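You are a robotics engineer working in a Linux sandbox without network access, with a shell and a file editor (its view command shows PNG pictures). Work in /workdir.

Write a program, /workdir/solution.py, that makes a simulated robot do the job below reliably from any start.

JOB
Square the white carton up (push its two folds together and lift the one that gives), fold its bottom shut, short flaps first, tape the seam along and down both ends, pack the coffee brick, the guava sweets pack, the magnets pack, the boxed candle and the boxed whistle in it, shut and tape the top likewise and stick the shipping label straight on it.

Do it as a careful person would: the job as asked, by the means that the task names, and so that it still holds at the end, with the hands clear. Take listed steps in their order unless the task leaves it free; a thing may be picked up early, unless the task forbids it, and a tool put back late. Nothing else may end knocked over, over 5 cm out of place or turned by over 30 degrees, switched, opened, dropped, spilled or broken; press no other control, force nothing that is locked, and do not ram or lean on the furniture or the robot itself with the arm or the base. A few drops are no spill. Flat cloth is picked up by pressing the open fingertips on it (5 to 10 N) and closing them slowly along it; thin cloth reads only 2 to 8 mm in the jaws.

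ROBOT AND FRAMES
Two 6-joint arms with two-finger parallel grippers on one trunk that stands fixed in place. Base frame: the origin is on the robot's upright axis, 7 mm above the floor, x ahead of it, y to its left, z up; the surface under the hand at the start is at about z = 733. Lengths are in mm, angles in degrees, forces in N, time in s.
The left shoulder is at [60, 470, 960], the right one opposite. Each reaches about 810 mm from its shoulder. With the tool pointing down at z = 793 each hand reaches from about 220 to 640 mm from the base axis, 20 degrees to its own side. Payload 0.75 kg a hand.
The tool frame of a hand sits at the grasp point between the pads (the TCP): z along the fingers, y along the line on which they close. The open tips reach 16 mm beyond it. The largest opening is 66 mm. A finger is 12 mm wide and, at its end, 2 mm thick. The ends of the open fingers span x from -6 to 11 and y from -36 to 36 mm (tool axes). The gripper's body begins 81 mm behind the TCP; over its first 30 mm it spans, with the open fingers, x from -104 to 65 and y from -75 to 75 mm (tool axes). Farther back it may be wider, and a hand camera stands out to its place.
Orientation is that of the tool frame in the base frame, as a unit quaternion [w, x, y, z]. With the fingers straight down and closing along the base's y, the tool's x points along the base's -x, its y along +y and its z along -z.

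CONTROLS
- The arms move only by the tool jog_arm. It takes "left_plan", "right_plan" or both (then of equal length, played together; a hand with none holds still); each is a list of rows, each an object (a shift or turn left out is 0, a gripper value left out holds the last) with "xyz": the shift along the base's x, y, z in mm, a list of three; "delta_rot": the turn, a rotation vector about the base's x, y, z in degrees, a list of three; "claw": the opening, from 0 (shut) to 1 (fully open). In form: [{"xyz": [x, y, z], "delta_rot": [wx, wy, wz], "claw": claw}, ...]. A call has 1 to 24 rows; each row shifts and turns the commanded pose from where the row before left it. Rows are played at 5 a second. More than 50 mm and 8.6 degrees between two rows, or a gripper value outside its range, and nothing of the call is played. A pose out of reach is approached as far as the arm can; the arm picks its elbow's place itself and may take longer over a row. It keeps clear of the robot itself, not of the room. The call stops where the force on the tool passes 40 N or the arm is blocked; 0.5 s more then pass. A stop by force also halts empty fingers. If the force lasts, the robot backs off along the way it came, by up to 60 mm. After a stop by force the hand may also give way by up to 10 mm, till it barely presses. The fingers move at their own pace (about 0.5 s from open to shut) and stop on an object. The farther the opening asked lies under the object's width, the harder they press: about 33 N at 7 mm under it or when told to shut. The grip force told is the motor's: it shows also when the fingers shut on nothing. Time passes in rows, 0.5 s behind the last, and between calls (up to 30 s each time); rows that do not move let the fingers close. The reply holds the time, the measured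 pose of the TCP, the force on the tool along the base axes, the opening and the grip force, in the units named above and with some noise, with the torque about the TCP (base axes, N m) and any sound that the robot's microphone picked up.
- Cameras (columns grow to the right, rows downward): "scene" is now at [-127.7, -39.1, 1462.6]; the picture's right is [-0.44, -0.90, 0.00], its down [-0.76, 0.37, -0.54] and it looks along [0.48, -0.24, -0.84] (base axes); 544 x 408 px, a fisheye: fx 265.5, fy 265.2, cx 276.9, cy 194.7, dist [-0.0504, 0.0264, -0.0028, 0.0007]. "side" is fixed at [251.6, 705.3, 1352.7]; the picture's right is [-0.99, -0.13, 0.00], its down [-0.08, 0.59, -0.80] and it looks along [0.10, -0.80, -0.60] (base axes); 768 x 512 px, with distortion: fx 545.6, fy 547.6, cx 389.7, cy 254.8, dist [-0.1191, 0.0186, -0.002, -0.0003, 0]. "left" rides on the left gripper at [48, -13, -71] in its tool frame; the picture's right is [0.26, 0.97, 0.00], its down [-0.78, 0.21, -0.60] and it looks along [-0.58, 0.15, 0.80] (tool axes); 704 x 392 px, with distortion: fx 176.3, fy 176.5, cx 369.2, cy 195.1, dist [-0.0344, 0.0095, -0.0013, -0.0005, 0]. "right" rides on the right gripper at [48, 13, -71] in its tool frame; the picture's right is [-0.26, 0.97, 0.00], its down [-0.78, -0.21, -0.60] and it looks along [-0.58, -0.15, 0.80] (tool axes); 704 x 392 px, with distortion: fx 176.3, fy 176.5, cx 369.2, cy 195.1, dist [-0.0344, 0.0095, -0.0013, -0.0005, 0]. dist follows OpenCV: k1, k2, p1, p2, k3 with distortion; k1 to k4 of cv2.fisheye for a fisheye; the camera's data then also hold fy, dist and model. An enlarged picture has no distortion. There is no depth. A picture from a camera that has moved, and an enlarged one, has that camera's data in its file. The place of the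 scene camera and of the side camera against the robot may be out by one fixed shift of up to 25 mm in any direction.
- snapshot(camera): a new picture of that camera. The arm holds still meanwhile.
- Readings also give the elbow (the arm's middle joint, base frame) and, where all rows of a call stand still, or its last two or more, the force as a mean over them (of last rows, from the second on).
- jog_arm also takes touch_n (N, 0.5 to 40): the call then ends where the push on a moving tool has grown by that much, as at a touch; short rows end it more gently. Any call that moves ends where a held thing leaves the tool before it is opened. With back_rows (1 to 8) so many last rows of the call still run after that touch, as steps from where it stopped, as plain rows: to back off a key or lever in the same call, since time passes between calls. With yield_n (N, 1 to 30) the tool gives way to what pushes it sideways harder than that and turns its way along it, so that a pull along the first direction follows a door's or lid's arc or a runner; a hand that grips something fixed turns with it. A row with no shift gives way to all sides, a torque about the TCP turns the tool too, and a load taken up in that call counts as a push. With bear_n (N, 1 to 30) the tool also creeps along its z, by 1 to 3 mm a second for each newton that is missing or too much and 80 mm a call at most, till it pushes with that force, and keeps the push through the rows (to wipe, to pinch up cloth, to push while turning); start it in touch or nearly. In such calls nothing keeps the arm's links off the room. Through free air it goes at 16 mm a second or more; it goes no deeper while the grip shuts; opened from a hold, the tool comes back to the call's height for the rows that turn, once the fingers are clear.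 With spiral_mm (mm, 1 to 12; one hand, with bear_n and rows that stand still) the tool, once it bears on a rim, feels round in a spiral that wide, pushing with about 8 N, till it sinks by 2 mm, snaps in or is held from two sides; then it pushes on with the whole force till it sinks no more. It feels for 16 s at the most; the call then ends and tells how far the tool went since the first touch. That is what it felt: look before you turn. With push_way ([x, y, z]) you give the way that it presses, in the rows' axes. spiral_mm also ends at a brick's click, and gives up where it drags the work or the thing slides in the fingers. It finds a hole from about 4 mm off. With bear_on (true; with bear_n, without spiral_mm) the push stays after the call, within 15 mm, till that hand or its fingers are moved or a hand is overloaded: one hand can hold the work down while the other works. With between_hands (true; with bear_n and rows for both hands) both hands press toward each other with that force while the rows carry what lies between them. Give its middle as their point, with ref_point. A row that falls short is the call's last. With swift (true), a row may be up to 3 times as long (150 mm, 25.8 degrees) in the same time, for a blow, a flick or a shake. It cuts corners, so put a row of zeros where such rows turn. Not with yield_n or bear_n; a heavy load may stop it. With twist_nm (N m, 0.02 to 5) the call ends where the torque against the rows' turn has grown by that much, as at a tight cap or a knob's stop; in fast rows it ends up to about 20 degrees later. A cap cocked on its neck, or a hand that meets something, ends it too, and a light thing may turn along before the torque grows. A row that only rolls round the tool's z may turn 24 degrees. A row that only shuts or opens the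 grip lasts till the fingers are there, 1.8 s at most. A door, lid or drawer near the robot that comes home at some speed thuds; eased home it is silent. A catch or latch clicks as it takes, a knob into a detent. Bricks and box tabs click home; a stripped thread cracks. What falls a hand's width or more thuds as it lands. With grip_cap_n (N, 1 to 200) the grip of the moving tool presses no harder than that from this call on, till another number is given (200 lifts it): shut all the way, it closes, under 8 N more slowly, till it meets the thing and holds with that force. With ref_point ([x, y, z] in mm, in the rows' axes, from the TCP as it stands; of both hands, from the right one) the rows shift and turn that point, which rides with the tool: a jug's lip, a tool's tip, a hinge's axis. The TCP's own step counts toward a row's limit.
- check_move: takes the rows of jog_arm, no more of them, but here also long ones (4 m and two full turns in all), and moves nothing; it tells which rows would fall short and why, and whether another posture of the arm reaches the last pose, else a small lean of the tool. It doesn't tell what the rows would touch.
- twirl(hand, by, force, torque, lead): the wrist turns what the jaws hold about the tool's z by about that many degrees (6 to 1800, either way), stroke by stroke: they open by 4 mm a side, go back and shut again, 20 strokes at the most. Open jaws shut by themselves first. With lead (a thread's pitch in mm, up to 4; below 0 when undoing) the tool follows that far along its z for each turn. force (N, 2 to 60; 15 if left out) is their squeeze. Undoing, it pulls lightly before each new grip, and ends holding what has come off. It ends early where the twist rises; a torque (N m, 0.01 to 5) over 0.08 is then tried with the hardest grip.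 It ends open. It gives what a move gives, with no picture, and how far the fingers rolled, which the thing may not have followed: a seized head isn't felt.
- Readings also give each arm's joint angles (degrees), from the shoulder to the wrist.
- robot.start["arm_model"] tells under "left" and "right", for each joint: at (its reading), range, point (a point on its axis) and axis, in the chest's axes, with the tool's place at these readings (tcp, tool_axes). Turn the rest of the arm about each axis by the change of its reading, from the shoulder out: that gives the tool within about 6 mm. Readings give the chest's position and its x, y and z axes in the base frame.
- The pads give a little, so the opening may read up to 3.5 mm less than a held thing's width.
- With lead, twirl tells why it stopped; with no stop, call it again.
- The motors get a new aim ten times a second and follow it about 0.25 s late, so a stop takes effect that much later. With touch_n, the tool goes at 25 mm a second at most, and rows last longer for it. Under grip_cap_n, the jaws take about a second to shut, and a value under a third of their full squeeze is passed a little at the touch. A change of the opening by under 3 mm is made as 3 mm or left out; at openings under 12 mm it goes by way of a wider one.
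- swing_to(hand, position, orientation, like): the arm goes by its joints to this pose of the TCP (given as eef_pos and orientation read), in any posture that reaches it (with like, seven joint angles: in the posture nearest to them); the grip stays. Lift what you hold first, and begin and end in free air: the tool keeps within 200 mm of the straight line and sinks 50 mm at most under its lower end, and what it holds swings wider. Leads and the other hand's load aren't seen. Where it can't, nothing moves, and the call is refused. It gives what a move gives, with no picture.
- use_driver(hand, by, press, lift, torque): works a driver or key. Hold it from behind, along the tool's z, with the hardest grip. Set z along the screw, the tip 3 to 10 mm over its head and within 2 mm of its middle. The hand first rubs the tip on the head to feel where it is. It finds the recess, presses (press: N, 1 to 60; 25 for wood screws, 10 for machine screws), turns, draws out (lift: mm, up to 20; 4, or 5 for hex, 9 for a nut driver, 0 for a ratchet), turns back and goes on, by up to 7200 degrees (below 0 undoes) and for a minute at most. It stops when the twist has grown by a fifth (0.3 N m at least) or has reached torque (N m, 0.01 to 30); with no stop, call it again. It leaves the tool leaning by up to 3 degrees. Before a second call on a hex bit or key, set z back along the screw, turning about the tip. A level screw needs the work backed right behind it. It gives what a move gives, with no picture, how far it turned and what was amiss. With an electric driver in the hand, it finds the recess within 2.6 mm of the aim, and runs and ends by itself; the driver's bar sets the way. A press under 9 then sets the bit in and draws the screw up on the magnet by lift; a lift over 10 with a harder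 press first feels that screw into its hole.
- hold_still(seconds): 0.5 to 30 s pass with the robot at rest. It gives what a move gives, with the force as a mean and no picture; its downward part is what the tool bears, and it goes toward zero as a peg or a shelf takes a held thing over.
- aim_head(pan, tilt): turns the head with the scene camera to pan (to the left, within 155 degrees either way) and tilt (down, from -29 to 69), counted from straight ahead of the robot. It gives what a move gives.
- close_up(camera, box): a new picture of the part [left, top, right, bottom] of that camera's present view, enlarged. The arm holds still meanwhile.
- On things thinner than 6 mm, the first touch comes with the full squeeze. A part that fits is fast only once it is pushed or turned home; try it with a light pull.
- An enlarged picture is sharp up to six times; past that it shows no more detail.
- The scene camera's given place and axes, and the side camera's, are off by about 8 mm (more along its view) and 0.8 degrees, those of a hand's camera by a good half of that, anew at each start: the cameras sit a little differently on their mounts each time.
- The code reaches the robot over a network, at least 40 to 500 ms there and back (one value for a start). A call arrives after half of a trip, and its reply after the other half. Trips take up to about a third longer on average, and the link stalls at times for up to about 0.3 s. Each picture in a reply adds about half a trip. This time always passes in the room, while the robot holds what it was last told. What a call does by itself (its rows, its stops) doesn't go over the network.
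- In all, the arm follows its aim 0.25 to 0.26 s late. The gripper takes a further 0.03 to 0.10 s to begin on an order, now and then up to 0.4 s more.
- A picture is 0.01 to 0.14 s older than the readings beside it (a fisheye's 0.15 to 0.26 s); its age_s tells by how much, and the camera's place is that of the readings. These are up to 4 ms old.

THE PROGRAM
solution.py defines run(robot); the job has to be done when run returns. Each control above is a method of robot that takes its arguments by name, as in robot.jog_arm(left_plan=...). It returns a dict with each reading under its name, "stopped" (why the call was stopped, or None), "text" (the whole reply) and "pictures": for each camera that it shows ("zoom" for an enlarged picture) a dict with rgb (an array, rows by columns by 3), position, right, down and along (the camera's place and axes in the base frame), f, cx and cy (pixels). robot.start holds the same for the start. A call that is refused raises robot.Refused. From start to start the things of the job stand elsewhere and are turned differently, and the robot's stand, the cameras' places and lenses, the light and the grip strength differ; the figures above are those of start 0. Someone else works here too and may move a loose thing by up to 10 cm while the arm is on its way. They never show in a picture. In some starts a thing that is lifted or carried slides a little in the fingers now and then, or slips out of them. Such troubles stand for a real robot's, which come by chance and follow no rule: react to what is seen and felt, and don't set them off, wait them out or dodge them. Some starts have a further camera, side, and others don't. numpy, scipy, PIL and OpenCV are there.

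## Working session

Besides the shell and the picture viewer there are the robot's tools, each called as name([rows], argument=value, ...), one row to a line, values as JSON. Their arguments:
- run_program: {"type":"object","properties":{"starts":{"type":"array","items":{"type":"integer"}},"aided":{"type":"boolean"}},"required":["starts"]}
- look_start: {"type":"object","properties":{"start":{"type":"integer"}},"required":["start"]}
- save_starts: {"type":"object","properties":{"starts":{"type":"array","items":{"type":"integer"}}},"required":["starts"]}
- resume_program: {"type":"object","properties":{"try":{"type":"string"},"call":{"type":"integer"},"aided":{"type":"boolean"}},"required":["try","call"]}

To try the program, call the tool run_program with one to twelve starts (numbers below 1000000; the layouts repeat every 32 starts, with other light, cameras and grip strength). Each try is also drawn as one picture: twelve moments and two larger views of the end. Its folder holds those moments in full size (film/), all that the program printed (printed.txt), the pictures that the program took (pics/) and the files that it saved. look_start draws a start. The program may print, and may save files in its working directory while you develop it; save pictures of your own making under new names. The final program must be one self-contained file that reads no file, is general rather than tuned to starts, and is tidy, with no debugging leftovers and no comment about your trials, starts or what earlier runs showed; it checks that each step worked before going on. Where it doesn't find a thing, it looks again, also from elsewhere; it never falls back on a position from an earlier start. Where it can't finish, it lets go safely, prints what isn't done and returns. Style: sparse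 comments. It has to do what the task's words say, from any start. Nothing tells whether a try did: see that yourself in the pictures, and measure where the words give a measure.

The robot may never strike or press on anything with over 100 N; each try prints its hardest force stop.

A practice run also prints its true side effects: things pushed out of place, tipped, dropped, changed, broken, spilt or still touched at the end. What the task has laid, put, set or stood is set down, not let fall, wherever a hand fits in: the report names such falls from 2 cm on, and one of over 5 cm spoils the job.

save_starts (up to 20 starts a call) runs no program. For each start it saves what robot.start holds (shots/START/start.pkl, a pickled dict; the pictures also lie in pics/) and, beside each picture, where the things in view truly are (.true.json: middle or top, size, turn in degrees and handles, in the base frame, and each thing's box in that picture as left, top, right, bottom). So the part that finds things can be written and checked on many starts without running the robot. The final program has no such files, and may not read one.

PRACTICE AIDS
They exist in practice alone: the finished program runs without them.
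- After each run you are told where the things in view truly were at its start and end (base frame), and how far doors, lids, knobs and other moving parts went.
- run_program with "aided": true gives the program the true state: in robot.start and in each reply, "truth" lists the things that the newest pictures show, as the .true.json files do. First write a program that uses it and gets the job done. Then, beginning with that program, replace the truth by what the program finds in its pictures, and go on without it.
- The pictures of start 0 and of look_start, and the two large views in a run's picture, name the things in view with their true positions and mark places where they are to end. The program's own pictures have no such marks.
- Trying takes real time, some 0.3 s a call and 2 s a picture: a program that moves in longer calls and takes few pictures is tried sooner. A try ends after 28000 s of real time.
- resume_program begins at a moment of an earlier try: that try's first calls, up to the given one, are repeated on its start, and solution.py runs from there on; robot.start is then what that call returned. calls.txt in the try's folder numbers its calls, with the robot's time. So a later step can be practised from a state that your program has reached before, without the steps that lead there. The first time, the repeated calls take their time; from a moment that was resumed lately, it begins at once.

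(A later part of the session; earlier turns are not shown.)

```bash
cd /workdir && cat src/a_geometry.py src/b_arm.py src/c_camera.py
```

```text
"""Square up, tape, pack, close and label a carton with two soft arms. Units: mm, degrees, N."""
import itertools
from contextlib import suppress
from functools import partial

import cv2
import numpy as np
from scipy.ndimage import map_coordinates
from scipy.optimize import least_squares
from scipy.spatial.transform import Rotation

# ---------------------------------------------------------------- geometry

X, Y, Z = np.eye(3)
DOWN = np.diag([-1.0, 1.0, -1.0])
norm = np.linalg.norm


class Failed(Exception):
    pass


def succeeds(action):
    with suppress(Failed):
        action()
        return True
    return False


def vec(*values):
    return np.array(values, float)


def unit(v):
    return np.asarray(v, float) / norm(v)


def sin(a):
    return np.sin(np.radians(a))


def cos(a):
    return np.cos(np.radians(a))


def atan2(y, x):
    return np.degrees(np.arctan2(y, x))


def acos(c):
    return np.degrees(np.arccos(np.clip(c, -1, 1)))


def wrap(a, period=360):
    return (a + period / 2) % period - period / 2


def turning(i, j, a):
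    """Turns axis i toward axis j, by one angle or by each of an array."""
    R = np.zeros(np.shape(a) + (3, 3))
    R[..., i, i] = R[..., j, j] = cos(a)
    R[..., j, i] = sin(a)
    R[..., i, j] = -R[..., j, i]
    R[..., 3 - i - j, 3 - i - j] = 1
    return R


rx, ry, rz = partial(turning, 1, 2), partial(turning, 2, 0), partial(turning, 0, 1)


def rot(w):
    return cv2.Rodrigues(np.radians(np.asarray(w, float)))[0]


def rotvec(R):
    return np.degrees(cv2.Rodrigues(np.ascontiguousarray(R))[0][:, 0])


def pose(p=(0, 0, 0), R=None):
    T = np.eye(4)
    T[:3, 3] = p
    if R is not None:
        T[:3, :3] = R
    return T


def inv(T):
    return pose(-T[:3, :3].T @ T[:3, 3], T[:3, :3].T)


def apply(T, points):
    return np.asarray(points, float) @ T[:3, :3].T + T[:3, 3]


def shifted(T, d):
    return pose(T[:3, 3] + d, T[:3, :3])


def nudged(T, x):
    return pose(T[:3, 3] + x[:3], rot(x[3:6]) @ T[:3, :3])


def offset(A, B):
    """The shift and turn that nudge pose A to pose B."""
    return np.r_[B[:3, 3] - A[:3, 3], rotvec(B[:3, :3] @ A[:3, :3].T)]


def axes(z, y):
    z = unit(z)
    x = unit(np.cross(y, z))
    return np.stack([x, np.cross(z, x), z], 1)


def heading(v):
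    return atan2(v[1], v[0])


def between(A, B, step=25.0, turn=5.0):
    d = offset(A, B)
    n = int(max(norm(d[:3]) / step, norm(d[3:]) / turn)) + 1
    return [nudged(A, d * (i + 1) / n) for i in range(n)]


def through(poses, step=25.0, turn=5.0):
    return [T for A, B in zip(poses, poses[1:]) for T in between(A, B, step, turn)]


def box_corners(size):
    return np.array(list(itertools.product((-0.5, 0.5), repeat=3))) * size
# ---------------------------------------------------------------- arms

ELBOW = vec(59.55, 0, 300)
UPPER_ARM, FOREARM, HAND = norm(ELBOW), 300.0, 199.7
REACH = 594.0
JOINT_MIN = vec(-170, -100, 28, -171, -101, -171)
JOINT_MAX = vec(170, 67, 174, 171, 122, 171)
DEAD_BAND = vec(0.16, 0.97, 0.42, 0.12, 0.2, 0.15)
STIFFNESS = vec(2.5, 4.5, 4.0, 1.2, 1.5, 0.4)  # N m per degree
TIP = 16.0
OPENING = 66.0


class Arm:
    """Kinematics of one arm. Poses and joints are true ones; the motors read them `error` short."""

    held = np.zeros((0, 4))
    opening = OPENING
    strain = 0
    bends = (1, -1)

    def __init__(self, name, reply):
        self.name = name
        self.side = 1 if name == "left" else -1
        self.shoulder = vec(60, 470 * self.side, 960)
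        self.error = np.zeros(6)
        self.mount = np.zeros(6)
        self.lean = np.zeros(6)
        self.load = None
        self.read(reply)
        self.command = self.forward(self.q + self.sag(self.q))
        self.aim = self.q

    def read(self, reply):
        w, x, y, z = reply[self.name + "_orientation"]
        self.read_pose = pose(reply[self.name + "_eef_pos"], Rotation.from_quat([x, y, z, w]).as_matrix())
        q = np.delete(reply[self.name + "_joint angles"], 2)
        J = self.jacobian(q)[:3]
        miss = self.read_pose[:3, 3] - self.forward(q)[:3, 3]
        self.read_q = q + J.T @ np.linalg.solve(J @ J.T + np.eye(3), miss)
        self.width = reply[self.name + "_gripper_width"]
        self.force = np.array(reply[self.name + "_force"])

    @property
    def q(self):
        return self.read_q + self.error

    @property
    def pose(self):
        return self.forward(self.q)

    @property
    def target(self):
        return self.forward(self.aim)

    def chain(self, q):
        s, q = -self.side, np.transpose(q)
        waist = rz(s * q[0])
        elbow = self.shoulder + waist @ ry(q[1]) @ ELBOW
        forearm = waist @ ry(q[1] + q[2]) @ rz(s * q[3])
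        wrist = elbow + FOREARM * forearm[..., 2]
        T = np.zeros(q.shape[1:] + (4, 4)) + np.eye(4)
        T[..., :3, :3] = forearm @ ry(q[4]) @ rz(s * q[5])
        T[..., :3, 3] = wrist + HAND * T[..., :3, 2]
        return waist, elbow, forearm, wrist, T

    def forward(self, q):
        return self.chain(q)[4]

    def jacobian(self, q):
        """Shift (mm) and turn (degrees) of the tool for one degree of each joint."""
        waist, elbow, forearm, wrist, T = self.chain(q)
        s = -self.side
        about = np.array([s * Z, waist[:, 1], waist[:, 1], s * forearm[:, 2], forearm[:, 1], s * T[:3, 2]])
        levers = T[:3, 3] - np.array([self.shoulder, self.shoulder, elbow, wrist, wrist, wrist])
        return np.c_[np.radians(np.cross(about, levers)), about].T

    def joints(self, poses, bend):
        """Joints for poses with the wrist bent one way, or None if one is out of reach."""
        s, T = -self.side, np.array(poses)
        w = T[:, :3, 3] - HAND * T[:, :3, 2] - self.shoulder
        d = norm(w, axis=1)
        if d.max() > REACH:
            return None
        slope = acos(w[:, 2] / d)
        lift = acos((UPPER_ARM**2 + d * d - FOREARM**2) / (2 * UPPER_ARM * d))
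        drop = acos((FOREARM**2 + d * d - UPPER_ARM**2) / (2 * FOREARM * d))
        shoulder = slope - lift - atan2(ELBOW[0], ELBOW[2])
        M = np.moveaxis(ry(-slope - drop) @ rz(-heading(w.T)) @ T[:, :3, :3], 0, 2)
        q = np.stack([s * heading(w.T), shoulder, slope + drop - shoulder, s * atan2(bend * M[1, 2], bend * M[0, 2]),
                      bend * acos(M[2, 2]), s * atan2(bend * M[2, 1], -bend * M[2, 0])], 1)
        return q if self.allows(q) else None

    def allows(self, q):
        return np.all((q - self.error > JOINT_MIN) & (q - self.error < JOINT_MAX))

    def postures(self, T):
        """A hand that holds something keeps the bend of its wrist."""
        bends = [np.sign(self.aim[4])] if len(self.held) else self.bends
        return [q[0] for q in (self.joints([T], bend) for bend in bends) if q is not None]

    def track(self, poses, q=None):
        """Joints along a path of poses, or None where the arm cannot follow it."""
        q = self.aim if q is None else q
        path = self.joints(poses, np.sign(q[4]))
        if path is None or np.abs(np.diff(path, axis=0, prepend=[q])).max() > 40 or np.abs(path[:, 4]).min() < 6:
            return None
        return path

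    def sag(self, q):
        """How far the joints have to be sent on to bear the arm's own weight."""
        waist, elbow, _, wrist, T = self.chain(q)
        out = np.diff([self.shoulder, elbow, wrist, T[:3, 3]], axis=0) @ waist[:, 0] / 300
        lift = self.jacobian(q)[2]
        return vec(0, out @ [-0.9, -0.8, -0.15], out @ [0, -0.35, -0.2], 0.125 * lift[3], 0.065 * lift[4],
                   -0.25 * self.side * T[2, 1])

    def give(self, q, force, point=(0, 0, 0)):
        """How far the joints yield to a force that acts at a point of the tool."""
        lever = self.forward(q)[:3, :3] @ point
        J = self.jacobian(q)
        return (np.degrees(J[:3]).T @ force + J[3:].T @ np.cross(lever, force)) / 1000 / STIFFNESS

    def order(self, q, push):
        """The pose to command so that the joints come to q in spite of friction, load and push."""
        strain = np.zeros(6)
        if self.load is not None:
            strain += self.give(q, self.load[0] * Z, self.load[1])
        if push is not None:
            strain += self.give(q, push[:3], push[3:])
        self.lean = np.clip(self.lean + (q + strain - self.aim - self.strain) / (0.1 if push is None else 0.2), -1, 1)
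        self.aim, self.strain = q, strain
        return self.forward(q - self.error + self.sag(q) + strain + DEAD_BAND * self.lean)

    def learn(self, gain=0.7):
        """A miss in free air tells that the robot's commanded pose is not quite where it is taken to be."""
        self.command = nudged(self.command, gain * offset(self.target, self.pose))


class Stroke:
    """Joints for each row of a move, with the opening (mm) and the push (force, tool point) to go with them."""

    def __init__(self, arm, joints, width=None, push=None):
        if joints is None:
            raise Failed(f"the {arm.name} arm does not reach")
        self.arm, self.joints = arm, list(joints)
        self.widths = None if width is None else np.broadcast_to(width, len(self.joints))
        self.pushes = None if push is None else np.broadcast_to(push, (len(self.joints), 6))

    def order(self, i):
        i = min(i, len(self.joints) - 1)
        T = self.arm.order(self.joints[i], None if self.pushes is None else self.pushes[i])
        return T, None if self.widths is None else self.widths[i]


def stroke(arm, poses, width=None, push=None):
    return Stroke(arm, arm.track(poses), width, push)


def pushing(force, point=(0, 0, TIP)):
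    return np.r_[force, point]


class Body:
    """The robot with its two arms and its cameras."""

    def __init__(self, robot):
        self.robot = robot
        self.left, self.right = self.arms = Arm("left", robot.start), Arm("right", robot.start)
        self.head_error, self.balance = np.zeros(6), {}
        self.views = {name: Picture(data) for name, data in robot.start["pictures"].items()}
        self.on_tool = {arm.name: inv(arm.read_pose) @ self.views[arm.name].pose for arm in self.arms}

    def other(self, arm):
        return self.right if arm is self.left else self.left

    def call(self, control, **arguments):
        reply = getattr(self.robot, control)(**arguments)
        if "left_eef_pos" in reply:
            for arm in self.arms:
                arm.read(reply)
        return reply

    def play(self, *strokes, learn=True, **options):
        """Plays strokes together and returns the sounds heard."""
        orders, heard = [], ""
        last = [s.arm.command for s in strokes]
        for i in range(max(len(s.joints) for s in strokes)):
            goals = [s.order(i) for s in strokes]
            steps = [offset(A, B) for A, (B, _) in zip(last, goals)]
            n = int(max(max(norm(d[:3]) / 48, norm(d[3:]) / 8.4) for d in steps)) + 1
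            orders += [[(nudged(A, d * (k + 1) / n), w) for A, d, (_, w) in zip(last, steps, goals)] for k in range(n)]
            last = [B for B, _ in goals]
        orders.append(orders[-1])
        for first in range(0, len(orders), 24):
            plans = {s.arm.name + "_plan": [self.row(s.arm, *both[k]) for both in orders[first:first + 24]]
                     for k, s in enumerate(strokes)}
            reply = self.call("jog_arm", **plans, **options)
            self.check(reply, [s.arm for s in strokes])
            heard += "".join(line for line in reply["text"].splitlines() if line.startswith("heard"))
        for s in strokes:
            if learn and s.pushes is None:
                s.arm.learn()
        return heard

    @staticmethod
    def check(reply, arms):
        if reply["stopped"] or "out of reach" in reply["text"]:
            for arm in arms:
                arm.command, arm.aim = arm.read_pose, arm.q
            raise Failed(f"a move was stopped: {reply['stopped'] or 'out of reach'}")

    @staticmethod
    def row(arm, T, width):
        d = offset(arm.command, T)
        arm.command = T
        row = {"xyz": d[:3].tolist(), "delta_rot": d[3:].tolist()}
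        if width is not None:
            arm.opening = width
            row["claw"] = float(np.clip(width / OPENING, 0, 1))
        return row

    def swing(self, arm, q):
        """Takes the wrist through its straight position, which rows cannot do."""
        T = arm.command = arm.order(q, None)
        x, y, z, w = Rotation.from_matrix(T[:3, :3]).as_quat()
        reply = self.call("swing_to", hand=arm.name, position=T[:3, 3].tolist(), orientation=[w, x, y, z],
                          like=np.insert(q - arm.error, 2, 0).tolist())
        self.check(reply, [arm])

    def settle(self, *arms, within=1.5, tries=4):
        for _ in range(tries):
            off = [a for a in arms if norm(offset(a.pose, a.target) * [1, 1, 1, 2, 2, 2]) > within]
            if not off:
                break
            self.play(*[Stroke(a, [a.aim]) for a in off])

    def touch_down(self, *arms):
        """Lowers hands that are just over something until they rest on it."""
        free = {a: a.force[2] for a in arms}
        for _ in range(8):
            moving = [a for a in arms if a.force[2] < free[a] + 7 and (a.pose - a.target)[2, 3] < 3.5]
            if not moving:
                break
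            self.lines(*[(a, shifted(a.target, -2 * Z)) for a in moving], learn=False)

    def line(self, arm, *poses, step=25.0, turn=5.0, width=None, push=None, **options):
        return self.play(stroke(arm, through([arm.target, *poses], step, turn), width, push), **options)

    def lines(self, *goals, step=25.0, **options):
        return self.play(*[stroke(arm, between(arm.target, T, step)) for arm, T in goals], **options)

    def grip(self, arm, width, **options):
        arm.opening = width
        rows = [{"claw": float(np.clip(width / OPENING, 0, 1))}] * 3
        self.call("jog_arm", **{arm.name + "_plan": rows}, **options)

    def placed(self, camera, picture):
        """Puts a picture's camera where it truly is."""
        if camera == "scene":
            picture.pose = nudged(picture.read_pose, self.head_error)
        else:
            arm = getattr(self, camera)
            picture.read_q = arm.read_q
            picture.pose = arm.pose @ nudged(self.on_tool[camera], arm.mount)
        return picture

    def snapshot(self, camera):
        self.views[camera] = Picture(self.call("snapshot", camera=camera)["pictures"][camera])
        return self.placed(camera, self.views[camera].copy())

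    def close_up(self, camera, points):
        """An enlarged picture that holds these points."""
        view = self.placed(camera, self.views[camera].copy())
        size = vec(*view.rgb.shape[1::-1])
        uv = np.clip(view.project(points), 0, size)
        half = np.maximum(np.ptp(uv, axis=0) / 2, size / 12)
        middle = np.clip((uv.min(0) + uv.max(0)) / 2, half, size - half)
        box = [int(v) for v in np.r_[middle - half, middle + half]]
        return self.placed(camera, Picture(self.call("close_up", camera=camera, box=box)["pictures"]["zoom"]))
# ---------------------------------------------------------------- pictures


class Picture:
    def __init__(self, data):
        self.data = data
        self.rgb = np.ascontiguousarray(data["rgb"], np.uint8)
        self.focal = vec(data["f"], data.get("fy", data["f"]))
        self.centre = vec(data["cx"], data["cy"])
        self.dist = data.get("dist")
        R = np.stack([data["right"], data["down"], data["along"]], 1)
        self.pose = self.read_pose = pose(data["position"], rot(rotvec(R)))
        self.read_q = None
        self.balanced = self.spheres = None
        self.boxes = []

    def copy(self):
        return Picture(self.data)

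    @property
    def eye(self):
        return self.pose[:3, 3]

    def project(self, points, T=None):
        c = apply(inv(self.pose if T is None else T), points)
        depth = np.maximum(c[..., 2], 1e-3)
        x, y, k = c[..., 0] / depth, c[..., 1] / depth, self.dist
        r2 = x * x + y * y
        if k is not None and self.data.get("model") == "fisheye":
            r = np.sqrt(r2) + 1e-12
            t = np.arctan(r)
            scale = t * np.polyval([k[3], k[2], k[1], k[0], 1], t * t) / r
            x, y = x * scale, y * scale
        elif k is not None:
            r2 = np.minimum(r2, 9)
            scale = np.polyval([k[4], k[1], k[0], 1], r2)
            skew = 2 * (k[2] * np.clip(y, -3, 3) + k[3] * np.clip(x, -3, 3))
            x, y = x * (scale + skew) + k[3] * r2, y * (scale + skew) + k[2] * r2
        return np.stack([x, y], -1) * self.focal + self.centre

    def on_level(self, uv, z, T=None):
        """Where the rays through pixels of an enlarged picture meet a level plane."""
        T = self.pose if T is None else T
        xy = (np.asarray(uv, float) - self.centre) / self.focal
        rays = np.concatenate([xy, np.ones_like(xy[..., :1])], -1) @ T[:3, :3].T
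        return T[:3, 3] + rays * ((z - T[2, 3]) / rays[..., 2:])

    def hidden(self, points):
        """Which points lie behind the robot or another thing."""
        rays = points.reshape(-1, 3) - self.eye
        length = norm(rays, axis=1)[:, None]
        centres, radii = self.spheres[0] - self.eye, self.spheres[1]
        distance = norm(centres, axis=1)
        along = np.float32(rays / length) @ np.float32(centres.T)
        hidden = ((along > np.sqrt(np.abs(distance**2 - radii**2))) & (along + radii / 2 < length) & (distance > radii + 12)).any(1)
        for T, size in self.boxes:
            hidden |= block(size, "", piece=9999).hit(T, self.eye, rays)[0] < 0.995
        return hidden.reshape(points.shape[:-1])

    def sample(self, points, image=None):
        uv = np.clip(self.project(points), -1e4, 1e4).astype(np.float32)
        return cv2.remap(self.rgb if image is None else image, uv[..., 0], uv[..., 1], cv2.INTER_CUBIC)


class Plan:
    """A grid on a level plane, for views from straight above."""

    def __init__(self, z, low=(100, -750), high=(860, 620), cell=1.5):
        self.z, self.low, self.cell = z, vec(*low), cell
        rows, columns = np.indices(np.int32((vec(*high) - low) / cell))
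        self.points = self.point(rows, columns)

    def point(self, row, column):
        return np.stack([self.low[0] + row * self.cell, self.low[1] + column * self.cell, 0.0 * row + self.z], -1)


def blur(image, sigma):
    return cv2.GaussianBlur(image, (0, 0), sigma)


def hsv(rgb):
    return np.moveaxis(cv2.cvtColor(rgb, cv2.COLOR_RGB2HSV).astype(float), -1, 0)
```

```bash
cd /workdir && cat src/e_room.py src/f_fit.py src/g_sight.py
```

```text
# ---------------------------------------------------------------- shapes and free paths

FINGER = np.array([(3.3 - 3.3 * k + s * (2.5 + 13.5 * k), 1 + 15 * k, 14 - 64 * k, 2.2 + 8.3 * k)
                   for k in (0, 0.1, 0.22, 0.38, 0.56, 0.77, 1) for s in (-1, 1)] + [(-9, 17, -68, 12), (9, 17, -68, 12)])
PALM = np.array([(0, y, -90, 19) for y in (-62, -38, -13, 13, 38, 62)]
                + [(-12, 0, -115, 33), (-52, 0, -128, 18), (-89, 0, -119, 30), (0, 0, -160, 36), (0, 0, -200, 40)])
LENS = np.array([(53, -13, -85, 13), (32, -8, -88, 9)])
PLATFORM = (pose([-70, 0, 803]), vec(500, 1400, 60))
ARM_BASES = [(pose([60, y, 873]), vec(180, 180, 80)) for y in (-470, 470)]


def arm_spheres(arm, q, width, bare=False):
    """Centres and radii of spheres that cover the arm, its hand and what it holds, for each row of joints."""
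    _, elbow, _, wrist, T = arm.chain(np.atleast_2d(q))
    finger = FINGER + [0, width / 2, 0, 0]
    hand = np.vstack([finger, finger * [1, -1, 1, 1], PALM, LENS * [1, arm.side, 1, 1], Arm.held if bare else arm.held])
    links = np.r_[np.linspace(wrist, elbow, 8)[1:], np.linspace(elbow, arm.shoulder, 6)[1:4]].swapaxes(0, 1)
    centres = hand[:, :3] @ T[:, :3, :3].swapaxes(1, 2) + T[:, None, :3, 3]
    return np.hstack([centres, links]), np.r_[hand[:, 3], [38] * 4, [50] * 6]


def gaps(centres, radii, boxes):
    """Distance of each sphere from the nearest box (pose, size), as far as it matters."""
    points, least = centres.reshape(-1, 3), np.full(centres.size // 3, 110.0)
    for T, size in boxes:
        near = ((points - T[:3, 3]) ** 2) @ np.ones(3) < (norm(size) / 2 + 110) ** 2
        d = np.abs(T[:3, :3].T @ (points[near] - T[:3, 3]).T) - size[:, None] / 2
        least[near] = np.minimum(least[near], norm(np.maximum(d, 0), axis=0) + np.minimum(d.max(0), 0))
    return least.reshape(centres.shape[:-1]) - radii


def lowest(boxes):
    return min(apply(T, box_corners(size))[:, 2].min() for T, size in boxes)


def gap_between(a, b):
    """The least distance of two sets of spheres, row by row."""
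    squares = (a[0] ** 2).sum(2)[:, :, None] + (b[0] ** 2).sum(2)[:, None] - 2 * a[0] @ b[0].swapaxes(1, 2)
    return (np.sqrt(np.abs(squares)) - a[1][:, None] - b[1]).min((1, 2))


HALF_LENGTH, HALF_WIDTH, HALF_HEIGHT, FLAP, BOARD = 122.0, 87.0, 50.5, 86.5, 4.0


def hinge(k, end=1, skew=0):
    """Frame of a flap's hinge in the carton's (x along, z to the upper end): x out of the wall, z along the unfolded flap.

    Flaps 0 and 2 are the short ones. The carton is square at a skew of 0 and flat at 88."""
    if k % 2:
        wall = pose((2 - k) * (rz(-skew) @ vec(0, HALF_WIDTH - 2, 0) + 2 * Y), rz(90 * k))
    else:
        wall = pose((1 - k) * HALF_LENGTH * X, rz(90 * k - skew))
    return wall @ pose(R=rx(90 - 90 * end)) @ pose((HALF_HEIGHT if k % 2 else HALF_HEIGHT - BOARD) * Z)


def carton_boxes(C, upper=(0, 0, 0, 0), lower=(0, 0, 0, 0), skew=0):
    boxes = []
    for k in range(4):
        span = 2 * (HALF_LENGTH if k % 2 else HALF_WIDTH) - BOARD
        top = hinge(k, 1, skew)
        boxes.append((C @ top @ pose(-top[2, 3] * Z), vec(BOARD, span + 2 * BOARD, 2 * top[2, 3])))
        for end, folds in ((1, upper), (-1, lower)):
            boxes.append((C @ hinge(k, end, skew) @ pose(R=ry(-folds[k])) @ pose(FLAP / 2 * Z), vec(BOARD, span, FLAP)))
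    return boxes


def pointing(head, pitch, roll=0):
    """Tool axes for fingers that point along a heading and down by a pitch; unrolled, the small camera is below."""
    return rz(head) @ ry(90 + pitch) @ rz(roll)


def fingertip(point, R, y=0.0):
    return pose(point, R) @ pose([-3.3, -y, -TIP])


def backed(T, by):
    return T @ pose([0, 0, -by])


def from_above(T, height):
    return [shifted(T, height * Z), T]


def joint_distance(a, b):
    return norm((a - b) * vec(1.3, 1.3, 1.2, 0.8, 0.8, 0.7), axis=-1)


def free_path(arm, goal, boxes, other, width, margin=25.0):
    """Corners of a path by the joints that keeps clear of the boxes and of the other arm's spheres."""

    def clearance(q):
        spheres = arm_spheres(arm, q, width)
        return np.minimum(gaps(*spheres, boxes).min(1), gap_between(spheres, other) - 20)

    def clear(a, b):
        line = np.array(joint_line(a, b, 2))
        needed = np.minimum(margin, np.min([c - 3 + joint_distance(line, end) for end, c in ends], 0))
        return all(np.all(clearance(line[::k]) > needed[::k]) for k in (8, 1))

    def near(q):
        if random.random() < 0.5:
            return q + random.normal(size=6) * vec(15, 12, 15, 30, 25, 30) + random.random() * (PARKED - q) * [0.5, 1, 1, 0, 0, 0]
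        T = arm.forward(q)
        away = random.uniform(0, 130) * Z - random.uniform(0, 110) * T[:3, 2] + random.normal(size=3) * 12
        path = arm.track(between(T, shifted(T, away)), q)
        return q if path is None else path[-1]

    def straightened(path):
        corners = [path[0]]
        while len(path) > 1:
            path = path[next(i for i in range(len(path) - 1, 0, -1) if i == 1 or clear(path[0], path[i])):]
            corners.append(path[0])
        return np.array(corners)

    random = np.random.default_rng(0)
    ends = [(q, clearance(q)) for q in (arm.aim, goal)]
    if clear(arm.aim, goal):
        return [goal]
    trees, paths = ([[arm.aim]], [[goal]]), []
    for k in range(600):
        mine, theirs = trees[k % 2], trees[1 - k % 2]
        path = mine[random.integers(len(mine))]
        q = near(path[-1])
        if arm.allows(q) and max(q[4] * np.sign(end[4]) for end, _ in ends) > 20 and clear(path[-1], q):
            mine.append(path + [q])
            nearest = sorted(theirs, key=lambda p: joint_distance(p[-1], q))[:3]
            paths += [straightened((mine[-1] + rest[::-1])[::1 - 2 * (k % 2)]) for rest in nearest if clear(q, rest[-1])][:1]
        if len(paths) > (7 if len(arm.held) else 1):
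            break
    return list(min(paths, key=lambda p: joint_distance(p[1:], p[:-1]).sum())[1:]) if paths else None


def travel(body, boxes, *goals):
    """Takes arms to (arm, joints, opening) through free air, together where they do not meet."""
    for order in (goals, goals[::-1]):
        at = {a: (a.aim, a.width) for a in body.arms}
        strokes = []
        for arm, goal, width in order:
            widest = max(arm.width, width or 0)
            corners = free_path(arm, goal, boxes, arm_spheres(body.other(arm), *at[body.other(arm)]), widest)
            if corners is None:
                break
            rows = [q for a, b in zip([arm.aim] + corners, corners) for q in joint_line(a, b, 4.5 if arm.load else 6.5) + [b]]
            late = np.linspace(-1, 2, len(rows)) > 0
            strokes.append(Stroke(arm, rows, None if width is None else np.where(late, width, arm.opening)))
            at[arm] = goal, widest
        else:
            break
    else:
        raise Failed("no free way for the " + " and ".join(g[0].name for g in goals) + " arm")
    flips = any(s.arm.aim[4] * q[4] < 0 for s in strokes for q in s.joints)
    if len(strokes) == 2 and not flips and all(
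            gap_between(*[arm_spheres(s.arm, s.joints[min(i, len(s.joints) - 1)], OPENING) for s in strokes])[0] > 50
            for i in range(max(len(s.joints) for s in strokes))):
        body.play(*strokes)
        return
    for s in strokes:
        bends = [np.sign(q[4]) * (abs(q[4]) > 14 or q is s.joints[-1]) for q in s.joints]
        for bend, rows in itertools.groupby(range(len(bends)), bends.__getitem__):
            rows = list(rows)
            if bend * s.arm.aim[4] < 0:
                body.swing(s.arm, s.joints[rows[0]])
            if bend:
                body.play(Stroke(s.arm, [s.joints[i] for i in rows], None if s.widths is None else s.widths[rows]))


def entry(arm, poses):
    """Joints at the first of these poses from which the arm can follow them all, or None."""
    path = [poses[0]] + through(poses)
    tracks = [np.array(t) for t in (arm.track(path, q) for q in arm.postures(poses[0])) if t is not None]

    def cost(t):
        return joint_distance(t[0], arm.aim) + 20 * max(0, np.abs(t[:, [3, 5]]).max() - 155)

    return min(tracks, key=cost)[0] if tracks else None


def ease(arm, joints, boxes, width, others=(), touching=()):
    """Scores a path: clear of boxes, the other arm's spheres, the joints' limits and the straight wrist.

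    The fingertips may meet the `touching` boxes."""
    some = joints[np.unique(np.linspace(0, len(joints) - 1, 9).astype(int))]
    centres, radii = arm_spheres(arm, some, width)
    clear = min(15, gaps(centres, radii, boxes).min(), gaps(centres[:, radii > 8], radii[radii > 8], touching).min(),
                *[gap_between((centres, radii), other).min() - 5 for other in others])
    if gaps(centres, radii, [PLATFORM]).min() < 30:  # the robot keeps off its platform by the motors' readings
        clear = min(clear, gaps(*arm_spheres(arm, some - arm.error, width, bare=True), [PLATFORM]).min() + 2)
    read = joints - arm.error
    room = np.minimum(read - JOINT_MIN - [0, 0, 5, 0, 0, 0], JOINT_MAX - read).min()
    straight = np.abs(joints[:, 4]).min()
    return (clear + 0.6 * min(room - 12, 0) + 0.6 * min(straight - 22, 0) - 3 * (joints[0, 4] * arm.aim[4] < 0)
            - 0.01 * joint_distance(joints[0], arm.aim))


def ranked(arm, plan, choices, *surroundings, **more):
    """Score, arguments and first joints of each way to follow the poses that plan() gives, the easiest first."""
    found = []
    for choice in itertools.product(*choices):
        poses = plan(*choice)
        for q in arm.postures(poses[0]):
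            joints = arm.track([poses[0]] + through(poses, 50, 12), q)
            if joints is not None:
                found.append((ease(arm, joints, *surroundings, **more), choice, q))
    return sorted(found, key=lambda f: -f[0])


def easiest(arm, plan, choices, *surroundings, enough=np.inf):
    """Of ways that are easy enough, the one with the smallest arguments is taken."""
    found = ranked(arm, plan, choices, *surroundings)
    if not found:
        raise Failed(f"the {arm.name} arm does not reach")
    score, choice, q = max(found, key=lambda way: (min(way[0], enough), -norm(way[1])))
    log("easiest", arm.name, choice, score, ii(q), worst(arm, arm.track(plan(*choice)[:1] + through(plan(*choice), 50, 12), q), *surroundings[:2]))
    return choice, q
# ---------------------------------------------------------------- fitting shapes to pictures

WOOD = vec(1.32, 1, 0.73)
HUES = {"red": (3.5, 8, 0.4), "pink": (335, 19, 0.28), "blue": (212, 25, 0.3), "green": (135, 40, 0.3), "yellow": (52, 14, 0.42),
        "wood": (28, 9, 0.28), "tape": (25, 9, 0.68), "brown": (26, 16, 0.4)}


def ramp(value, width):
    return np.clip(0.5 + value / width, 0, 1)


def likeness(rgb, colour):
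    """From 0 to 1, for colours balanced so that the table's wood is WOOD."""
    h, s, v = np.moveaxis(cv2.cvtColor(np.float32(rgb), cv2.COLOR_RGB2HSV), -1, 0)
    if colour in HUES:
        hue, within, least = HUES[colour]
        h = h + 30 * (s - 0.55) * (colour == "yellow")  # in shade only its saturation tells yellow from wood
        return ramp(within - np.abs(wrap(h - hue)), 5) * ramp(s - least, 0.12) * ramp(v - 0.14, 0.08)
    if colour == "table":
        return np.maximum(likeness(rgb, "wood"), likeness(rgb, "grey") / 2)
    if colour == "not wood":
        return 1 - likeness(rgb, "wood") * (1 - likeness(rgb, "tape"))
    return {"grey": ramp(0.3 - s, 0.2) * ramp(v - 0.4, 0.3), "white": ramp(0.2 - s, 0.15) * ramp(v - 1, 0.4),
            "black": ramp(0.75 - v - 0.7 * s, 0.25)}[colour]


class Solid:
    """A prism over a convex outline, with its edges cut into short pieces."""

    def __init__(self, outline, low, high, colour, piece=16.0):
        outline = np.float32(outline)
        outline = np.c_[cv2.convexHull(outline)[:, 0], np.zeros(len(cv2.convexHull(outline)))]
        following = np.roll(outline, -1, 0)
        outward = np.cross(following - outline, Z)
        outward /= norm(outward, axis=1)[:, None]
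        self.colour = colour
        self.normals, self.levels = np.r_[outward, [Z, -Z]], np.r_[(outward * outline).sum(1), high, -low]
        edges = [(a + z * Z, b + z * Z) for z in (low, high) for a, b in zip(outline, following)]
        edges += [(a + low * Z, a + high * Z) for a in outline]
        cuts = [np.linspace(a, b, int(np.ceil(norm(b - a) / piece)) + 1) for a, b in edges if norm(b - a) > 5]
        self.pieces = np.concatenate([np.stack([c[:-1], c[1:]], 1) for c in cuts])

    def hit(self, T, eye, rays):
        """How far along each ray it is met, and on which face."""
        slopes = rays @ (T[:3, :3] @ self.normals.T) + 1e-9
        t = (self.levels - self.normals @ apply(inv(T), eye)) / slopes
        entering = np.where(slopes < 0, t, -np.inf)
        first = entering.max(-1)
        return np.where((first > 0) & (first <= np.where(slopes > 0, t, np.inf).min(-1)), first, 9.0), entering.argmax(-1)


def block(size, colour, middle=(0, 0, 0), piece=16.0):
    corners = box_corners(size) + middle
    return Solid(corners[::2, :2], corners[0, 2], corners[1, 2], colour, piece)


def circle(x, y, radius, corners=24):
    return np.array([(x + radius * cos(a), y + radius * sin(a)) for a in np.arange(corners) * 360 / corners])


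def edge_evidence(picture, solids, poses, reach):
    """The pieces of edge in view (solid, place on it, normal in the picture), and how well each shows at each offset."""
    owner = np.concatenate([[k] * len(s.pieces) for k, s in enumerate(solids)])
    local = np.concatenate([s.pieces for s in solids])
    ends = np.concatenate([apply(T, s.pieces) for s, T in zip(solids, poses)])
    rays = ends.mean(1) - picture.eye
    uv = picture.project(ends)
    keep = (norm(uv[:, 1] - uv[:, 0], axis=1) > 3) & np.all((uv > 4) & (uv < vec(*picture.rgb.shape[1::-1]) - 5), (1, 2))
    keep &= ~picture.hidden(ends.mean(1))
    for s, T in zip(solids, poses):
        keep[keep] = s.hit(T, picture.eye, rays[keep])[0] > 1 - 1.5 / norm(rays[keep], axis=1)
    owner, local, ends, rays, uv = [a[keep] for a in (owner, local, ends, rays, uv)]
    across = np.cross(ends[:, 1] - ends[:, 0], rays)
    across *= 0.8 / norm(across, axis=1)[:, None]
    depth, face = np.swapaxes([s.hit(T, picture.eye, np.stack([rays - across, rays + across])) for s, T in zip(solids, poses)], 0, 1)
    front = depth.argmin(0)
    faces = np.concatenate([s.normals @ T[:3, :3].T for s, T in zip(solids, poses)])
    facing = faces[np.cumsum([0] + [len(s.normals) for s in solids])[front] + np.take_along_axis(face, front[None], 0)[0].astype(int)]
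    depth = depth.min(0)
    colours = np.where(depth < 9, np.array([s.colour for s in solids])[front], "")
    step = ((depth[0, :, None] * (rays - across) - depth[1, :, None] * (rays + across)) * facing[0]).sum(1)
    keep = (colours[0] != colours[1]) | ((facing[0] * facing[1]).sum(1) < 0.85) | (np.abs(step) > 2.5)
    if not keep.any():
        return None
    normal = (uv[:, 1] - uv[:, 0])[:, ::-1] * [1, -1]
    normal *= (np.sign((normal * (picture.project(ends[:, 0] + across) - uv[:, 0])).sum(1)) / norm(normal, axis=1))[:, None]
    along = np.linspace(uv[keep, 0], uv[keep, 1], 7)[1:-1, :, None] + normal[keep, None] * np.arange(-reach - 5, reach + 6)[:, None]
    strips = np.mean([cv2.remap(picture.balanced, np.float32(a), None, cv2.INTER_LINEAR, borderMode=cv2.BORDER_REPLICATE) for a in along], 0)
    light = np.log(strips + 0.15)
    contrast = norm(light[:, 6:-4] - light[:, 4:-6], axis=2)
    evidence = contrast / (contrast + 0.25)
    for colour in set(colours.ravel()) - {""}:
        sums = np.cumsum(likeness(strips, colour), 1)
        rise = (sums[:, 9:-1] - sums[:, 5:-5] - sums[:, 4:-6] + sums[:, :-10]) / 4
        evidence += 0.7 * np.maximum(rise * (1.0 * (colours[1, keep] == colour) - (colours[0, keep] == colour))[:, None], -0.2)
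    return owner[keep], local[keep].mean(1), normal[keep], np.float32(evidence)


def fit(pictures, solids, model, spread, start=None):
    """The values, near 0 by their spread, for which model() poses the solids as the pictures show them.

    Returns them with the number of pieces of edge that bear them out, and the number in view."""
    random = np.random.default_rng(0)
    spread = vec(*spread)
    x, found = np.zeros(len(spread)) if start is None else start / spread, np.zeros(0)
    for width, reach, smooth in ((1, 60, 2.5), (0.4, 24, 1.5), (0.12, 8, 0.7)):
        poses = np.array([model(spread * (x + d)) for d in np.r_[[0 * x], 0.01 * np.eye(len(x))]])
        slopes, rows = [], []
        for picture in pictures:
            seen = edge_evidence(picture, solids, poses[0], reach)
            if seen:
                owner, local, normal, evidence = seen
                uv = picture.project(np.einsum("knij,nj->kni", poses[:, owner, :3], np.c_[local, np.ones(len(local))]))
                slopes.append(((uv[1:] - uv[0]) * normal).sum(2) / 0.01)
                rows.append(evidence)
        if not rows:
            return spread * x, 0, 0
        slopes, rows = np.hstack(slopes), np.vstack(rows)

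        def read(rows, steps):
            columns = np.float32(steps @ slopes + reach)
            return cv2.remap(rows, columns, 0 * columns + np.arange(len(rows), dtype=np.float32), cv2.INTER_LINEAR)

        best, steps = 0 * x, width * random.normal(size=(1500, len(x)))
        for k in range(9):
            scores = read(cv2.GaussianBlur(rows, (31, 1), smooth * max(2 - k / 3, 1)), steps).sum(1) - 0.5 * ((x + steps) ** 2).sum(1)
            elite = steps[np.argsort(-scores)[:40]]
            best, (a, b, c) = elite[0], elite[random.integers(40, size=(3, 400))]
            steps = np.r_[elite, [0 * x], a + (0.6 * (b - c) + 0.03 * width * random.normal(size=a.shape)) * (random.random(a.shape) < 0.8)]
        x, found = x + best, read(cv2.dilate(rows, np.ones((1, 3))), best[None])[0]
    inner = [(0.8 * s.pieces + 0.2 * s.pieces.mean((0, 1)), T) for s, T in zip(solids, model(spread * x)) if s.colour == solids[0].colour]
    shown, seen = colour_at(pictures, np.concatenate([apply(T, points) for points, T in inner]), solids[0].colour)
    return spread * x, int((found > 0.55).sum() * (shown.sum() >= 0.2 * seen.sum())), len(found)


def colour_at(pictures, points, colour):
    """For a grid of points, in how many pictures each has this colour, and in how many it is in view."""
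    sights = [p.sample(points, np.dstack([likeness(p.balanced, colour), np.ones(p.rgb.shape[:2], np.float32)]))
              * ~p.hidden(points)[..., None] for p in pictures]
    return np.moveaxis(np.sum(sights, 0), 2, 0)


def candidates(pictures, plan, outlines, turns, count=1, allowed=True, share=0.08):
    """The poses on a plan at which the outlines best cover their colours, and little around them does."""
    half = int(max(norm(outline, axis=1).max() for outline in outlines.values()) / plan.cell) + 6
    scores = np.zeros((len(turns), *plan.points.shape[:2]), np.float32)
    for colour, outline in outlines.items():
        shown, seen = colour_at(pictures, plan.points, colour)
        signs = np.float32((shown * allowed - share * seen) / np.maximum(seen, 1))
        for score, turn in zip(scores, turns):
            corners = np.int32(np.round(outline @ rz(turn)[:2, :2].T / plan.cell + half))
            pattern = cv2.fillConvexPoly(np.zeros((2 * half + 1,) * 2, np.float32), cv2.convexHull(corners[:, ::-1].copy()), 1)
            kernel = (1.7 * pattern - 0.7 * cv2.dilate(pattern, np.ones((9, 9)))) / pattern.sum()
            score += cv2.filter2D(signs, -1, kernel, borderType=cv2.BORDER_CONSTANT)
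    score, found = np.where(allowed, scores.max(0), -1), []
    for _ in range(count):
        cell = np.unravel_index(score.argmax(), score.shape)
        found.append(pose(plan.points[cell], rz(turns[scores.argmax(0)[cell]])))
        cv2.circle(score, cell[::-1], half // 2 + 4, -1, -1)
    return found
# ---------------------------------------------------------------- finding the things

TABLE = vec(750, 1210)
THINGS = {"coffee brick": ((100, 55, 36), "red"), "guava sweets pack": ((100, 50, 30), "pink"), "boxed candle": ((85, 40, 38), "yellow"),
          "boxed whistle": ((60, 45, 34), "green"), "magnets pack": ((70, 50, 24), "blue")}
GUN_SOLIDS = [block((127, 20.5, 31), "red", (-88, -17, 29), 11), Solid(circle(36, 8, 54.5), 5, 54, "tape"),
              Solid(circle(36, 8, 37.5), 53, 54.3, "red"), Solid(circle(141, -52, 12, 10), 54, 58, "black"),
              Solid([*circle(141, -52, 12.5, 10), (75, -25), (80, 0)], 5, 53, "tape")]
GUN_SPAN = box_corners([370, 170, 90]) + 29 * Z
LABEL_SOLIDS = [block((114, 76, 0.4), "white", piece=12)]
CARTON_SOLIDS = [block(size, "grey", piece=28) for _, size in carton_boxes(np.eye(4))]


def rectangle(size, middle=(0, 0)):
    return box_corners([*size[:2], 0])[::2, :2] + middle


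def fit_pose(pictures, T, solids, spread, pivot=np.eye(4)):
    """The pose near T of a rigid thing; the spread is that of shifts and turns along the axes of its pivot."""
    def model(x):
        return [T @ pivot @ nudged(np.eye(4), x) @ inv(pivot)] * len(solids)
    x, found, seen = fit(pictures, solids, model, spread)
    return model(x)[0], found, seen


def on_table(shift, turn):
    return shift, shift, 0.7, 0.2, 0.2, turn


def merit(fit):
    *_, found, seen = fit
    return found - 0.45 * seen


best_fit = partial(max, key=merit)


def sure(found, seen, least):
    return found >= max(least, 0.6 * seen)


def find_platform(pictures):
    """The arms' platform ends where its even grey gives way to the table."""
    T, size = PLATFORM
    across = np.arange(-20, 21)
    points = apply(T, size / 2 * [1, 0, 1]) + across[:, None, None] * X + np.arange(-300, 301, 4)[:, None] * Y
    changes = sum(np.abs(np.diff(np.float32(p.sample(points)), axis=0)).sum((1, 2)) for p in pictures)
    return shifted(T, across[changes.argmax()] * X), size


def find_table(picture, height):
    """Pose and size of the table's top."""
    plan = Plan(height, (0, -1000), (1100, 800), 8.0)
    T, = candidates([picture], plan, {"table": rectangle(TABLE)}, range(-30, 31), share=0.5)
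    shown, seen = colour_at([picture], plan.points, "table")
    local, limits = apply(inv(T), plan.points)[..., :2], np.array([-TABLE / 2, TABLE / 2])

    def score(limits):
        return ((shown - seen / 2) * ramp(np.minimum(local - limits[0], limits[1] - local).min(2), plan.cell)).sum()

    for edge in np.eye(4).reshape(4, 2, 2):
        limits = max((limits + edge * d for d in sorted(range(-96, 97, 4), key=abs)), key=score)
    return T @ pose([*limits.mean(0), 0]), limits[1] - limits[0]


def find_leaflet(picture, top):
    """The box of the instructions that lean at the back of the table, if they are seen."""
    lean, size = pose(133 * Z, ry(27)), vec(4, 420, 297)
    refine = partial(fit_pose, [picture], solids=[block(size, "grey", piece=24)], pivot=inv(lean))
    T = best_fit(refine(top @ pose([x, y, 0]) @ lean, spread=on_table(35, 3)) for x in (110, 170, 230) for y in range(-350, 351, 70))[0]
    T, found, seen = refine(T, spread=on_table(10, 3))
    log("leaflet", found, seen, ii(apply(inv(top), T[:3, 3])))
    return [(T, size + 12)] if found > max(20, 0.75 * seen) else []


def lying(C):
    return abs(C[2, 2]) < 0.5


def skewed(C, skew, to):
    return C @ ground_frame(np.eye(4), skew) @ inv(ground_frame(np.eye(4), to)) if lying(C) else C


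def fit_carton(pictures, C, skew, upper, lower, shift=14, turn=4, bend=6):
    """Pose, skew and upper folds of the carton on the table near these."""
    def state(x):
        return nudged(skewed(C, skew, skew + x[3]), vec(*x[:2], 0, 0, 0, x[2])), skew + x[3], upper + x[4:]

    def model(x):
        T, skew, upper = state(x)
        return [T for T, _ in carton_boxes(T, upper, lower, skew)]

    loose = np.where((upper > 15) & (np.abs(upper - 90) > 3), bend, 1.0) if skew < 80 else [0.1] * 4
    x, found, seen = fit(pictures, CARTON_SOLIDS, model, [shift, shift, turn, 0.1 if skew > 85 else bend if lying(C) else 1.5, *loose])
    return *state(x), found, seen


def fit_flaps(pictures, C, skew, upper, lower):
    """As fit_carton, for flaps that may stand at any angle."""
    best = fit_carton(pictures, C, skew, upper, lower)
    for k, proof in ((1, 8), (3, 3), (0, 3), (2, 3)) if best[1] < 45 else ():
        if k % 2 or best[2][1::2].max() < 25:
            other = best_fit(fit_carton(pictures, *best[:2], np.where(np.arange(4) == k, fold, best[2]), lower, bend=12)
                             for fold in (0, 45, 90 if k % 2 else 95))
            best = other if merit(other) > merit(best) + proof else best
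    return best


def search_carton(pictures, C, skew, upper, lower):
    """As fit_flaps, for a carton that has been pushed about or has sunk together."""
    skews = (FLAT, 60, 30, 4) if lying(C) and upper[1] < 30 else [skew]
    for reach, step, turns in (100, 50, [0]), (180, 60, (-50, -25, 0, 25, 50)):
        moves = itertools.product(*[range(-reach, reach + 1, step)] * 2, [0], [0], [0], turns)
        best = best_fit(fit_carton(pictures, nudged(skewed(C, skew, to), move), to, upper * (to < 45), lower, 25, 10, 10)
                        for move in moves for to in skews)
        best = fit_flaps(pictures, *best[:3], lower)
        if sure(*best[3:], 40):
            break
    return best[:3]
```

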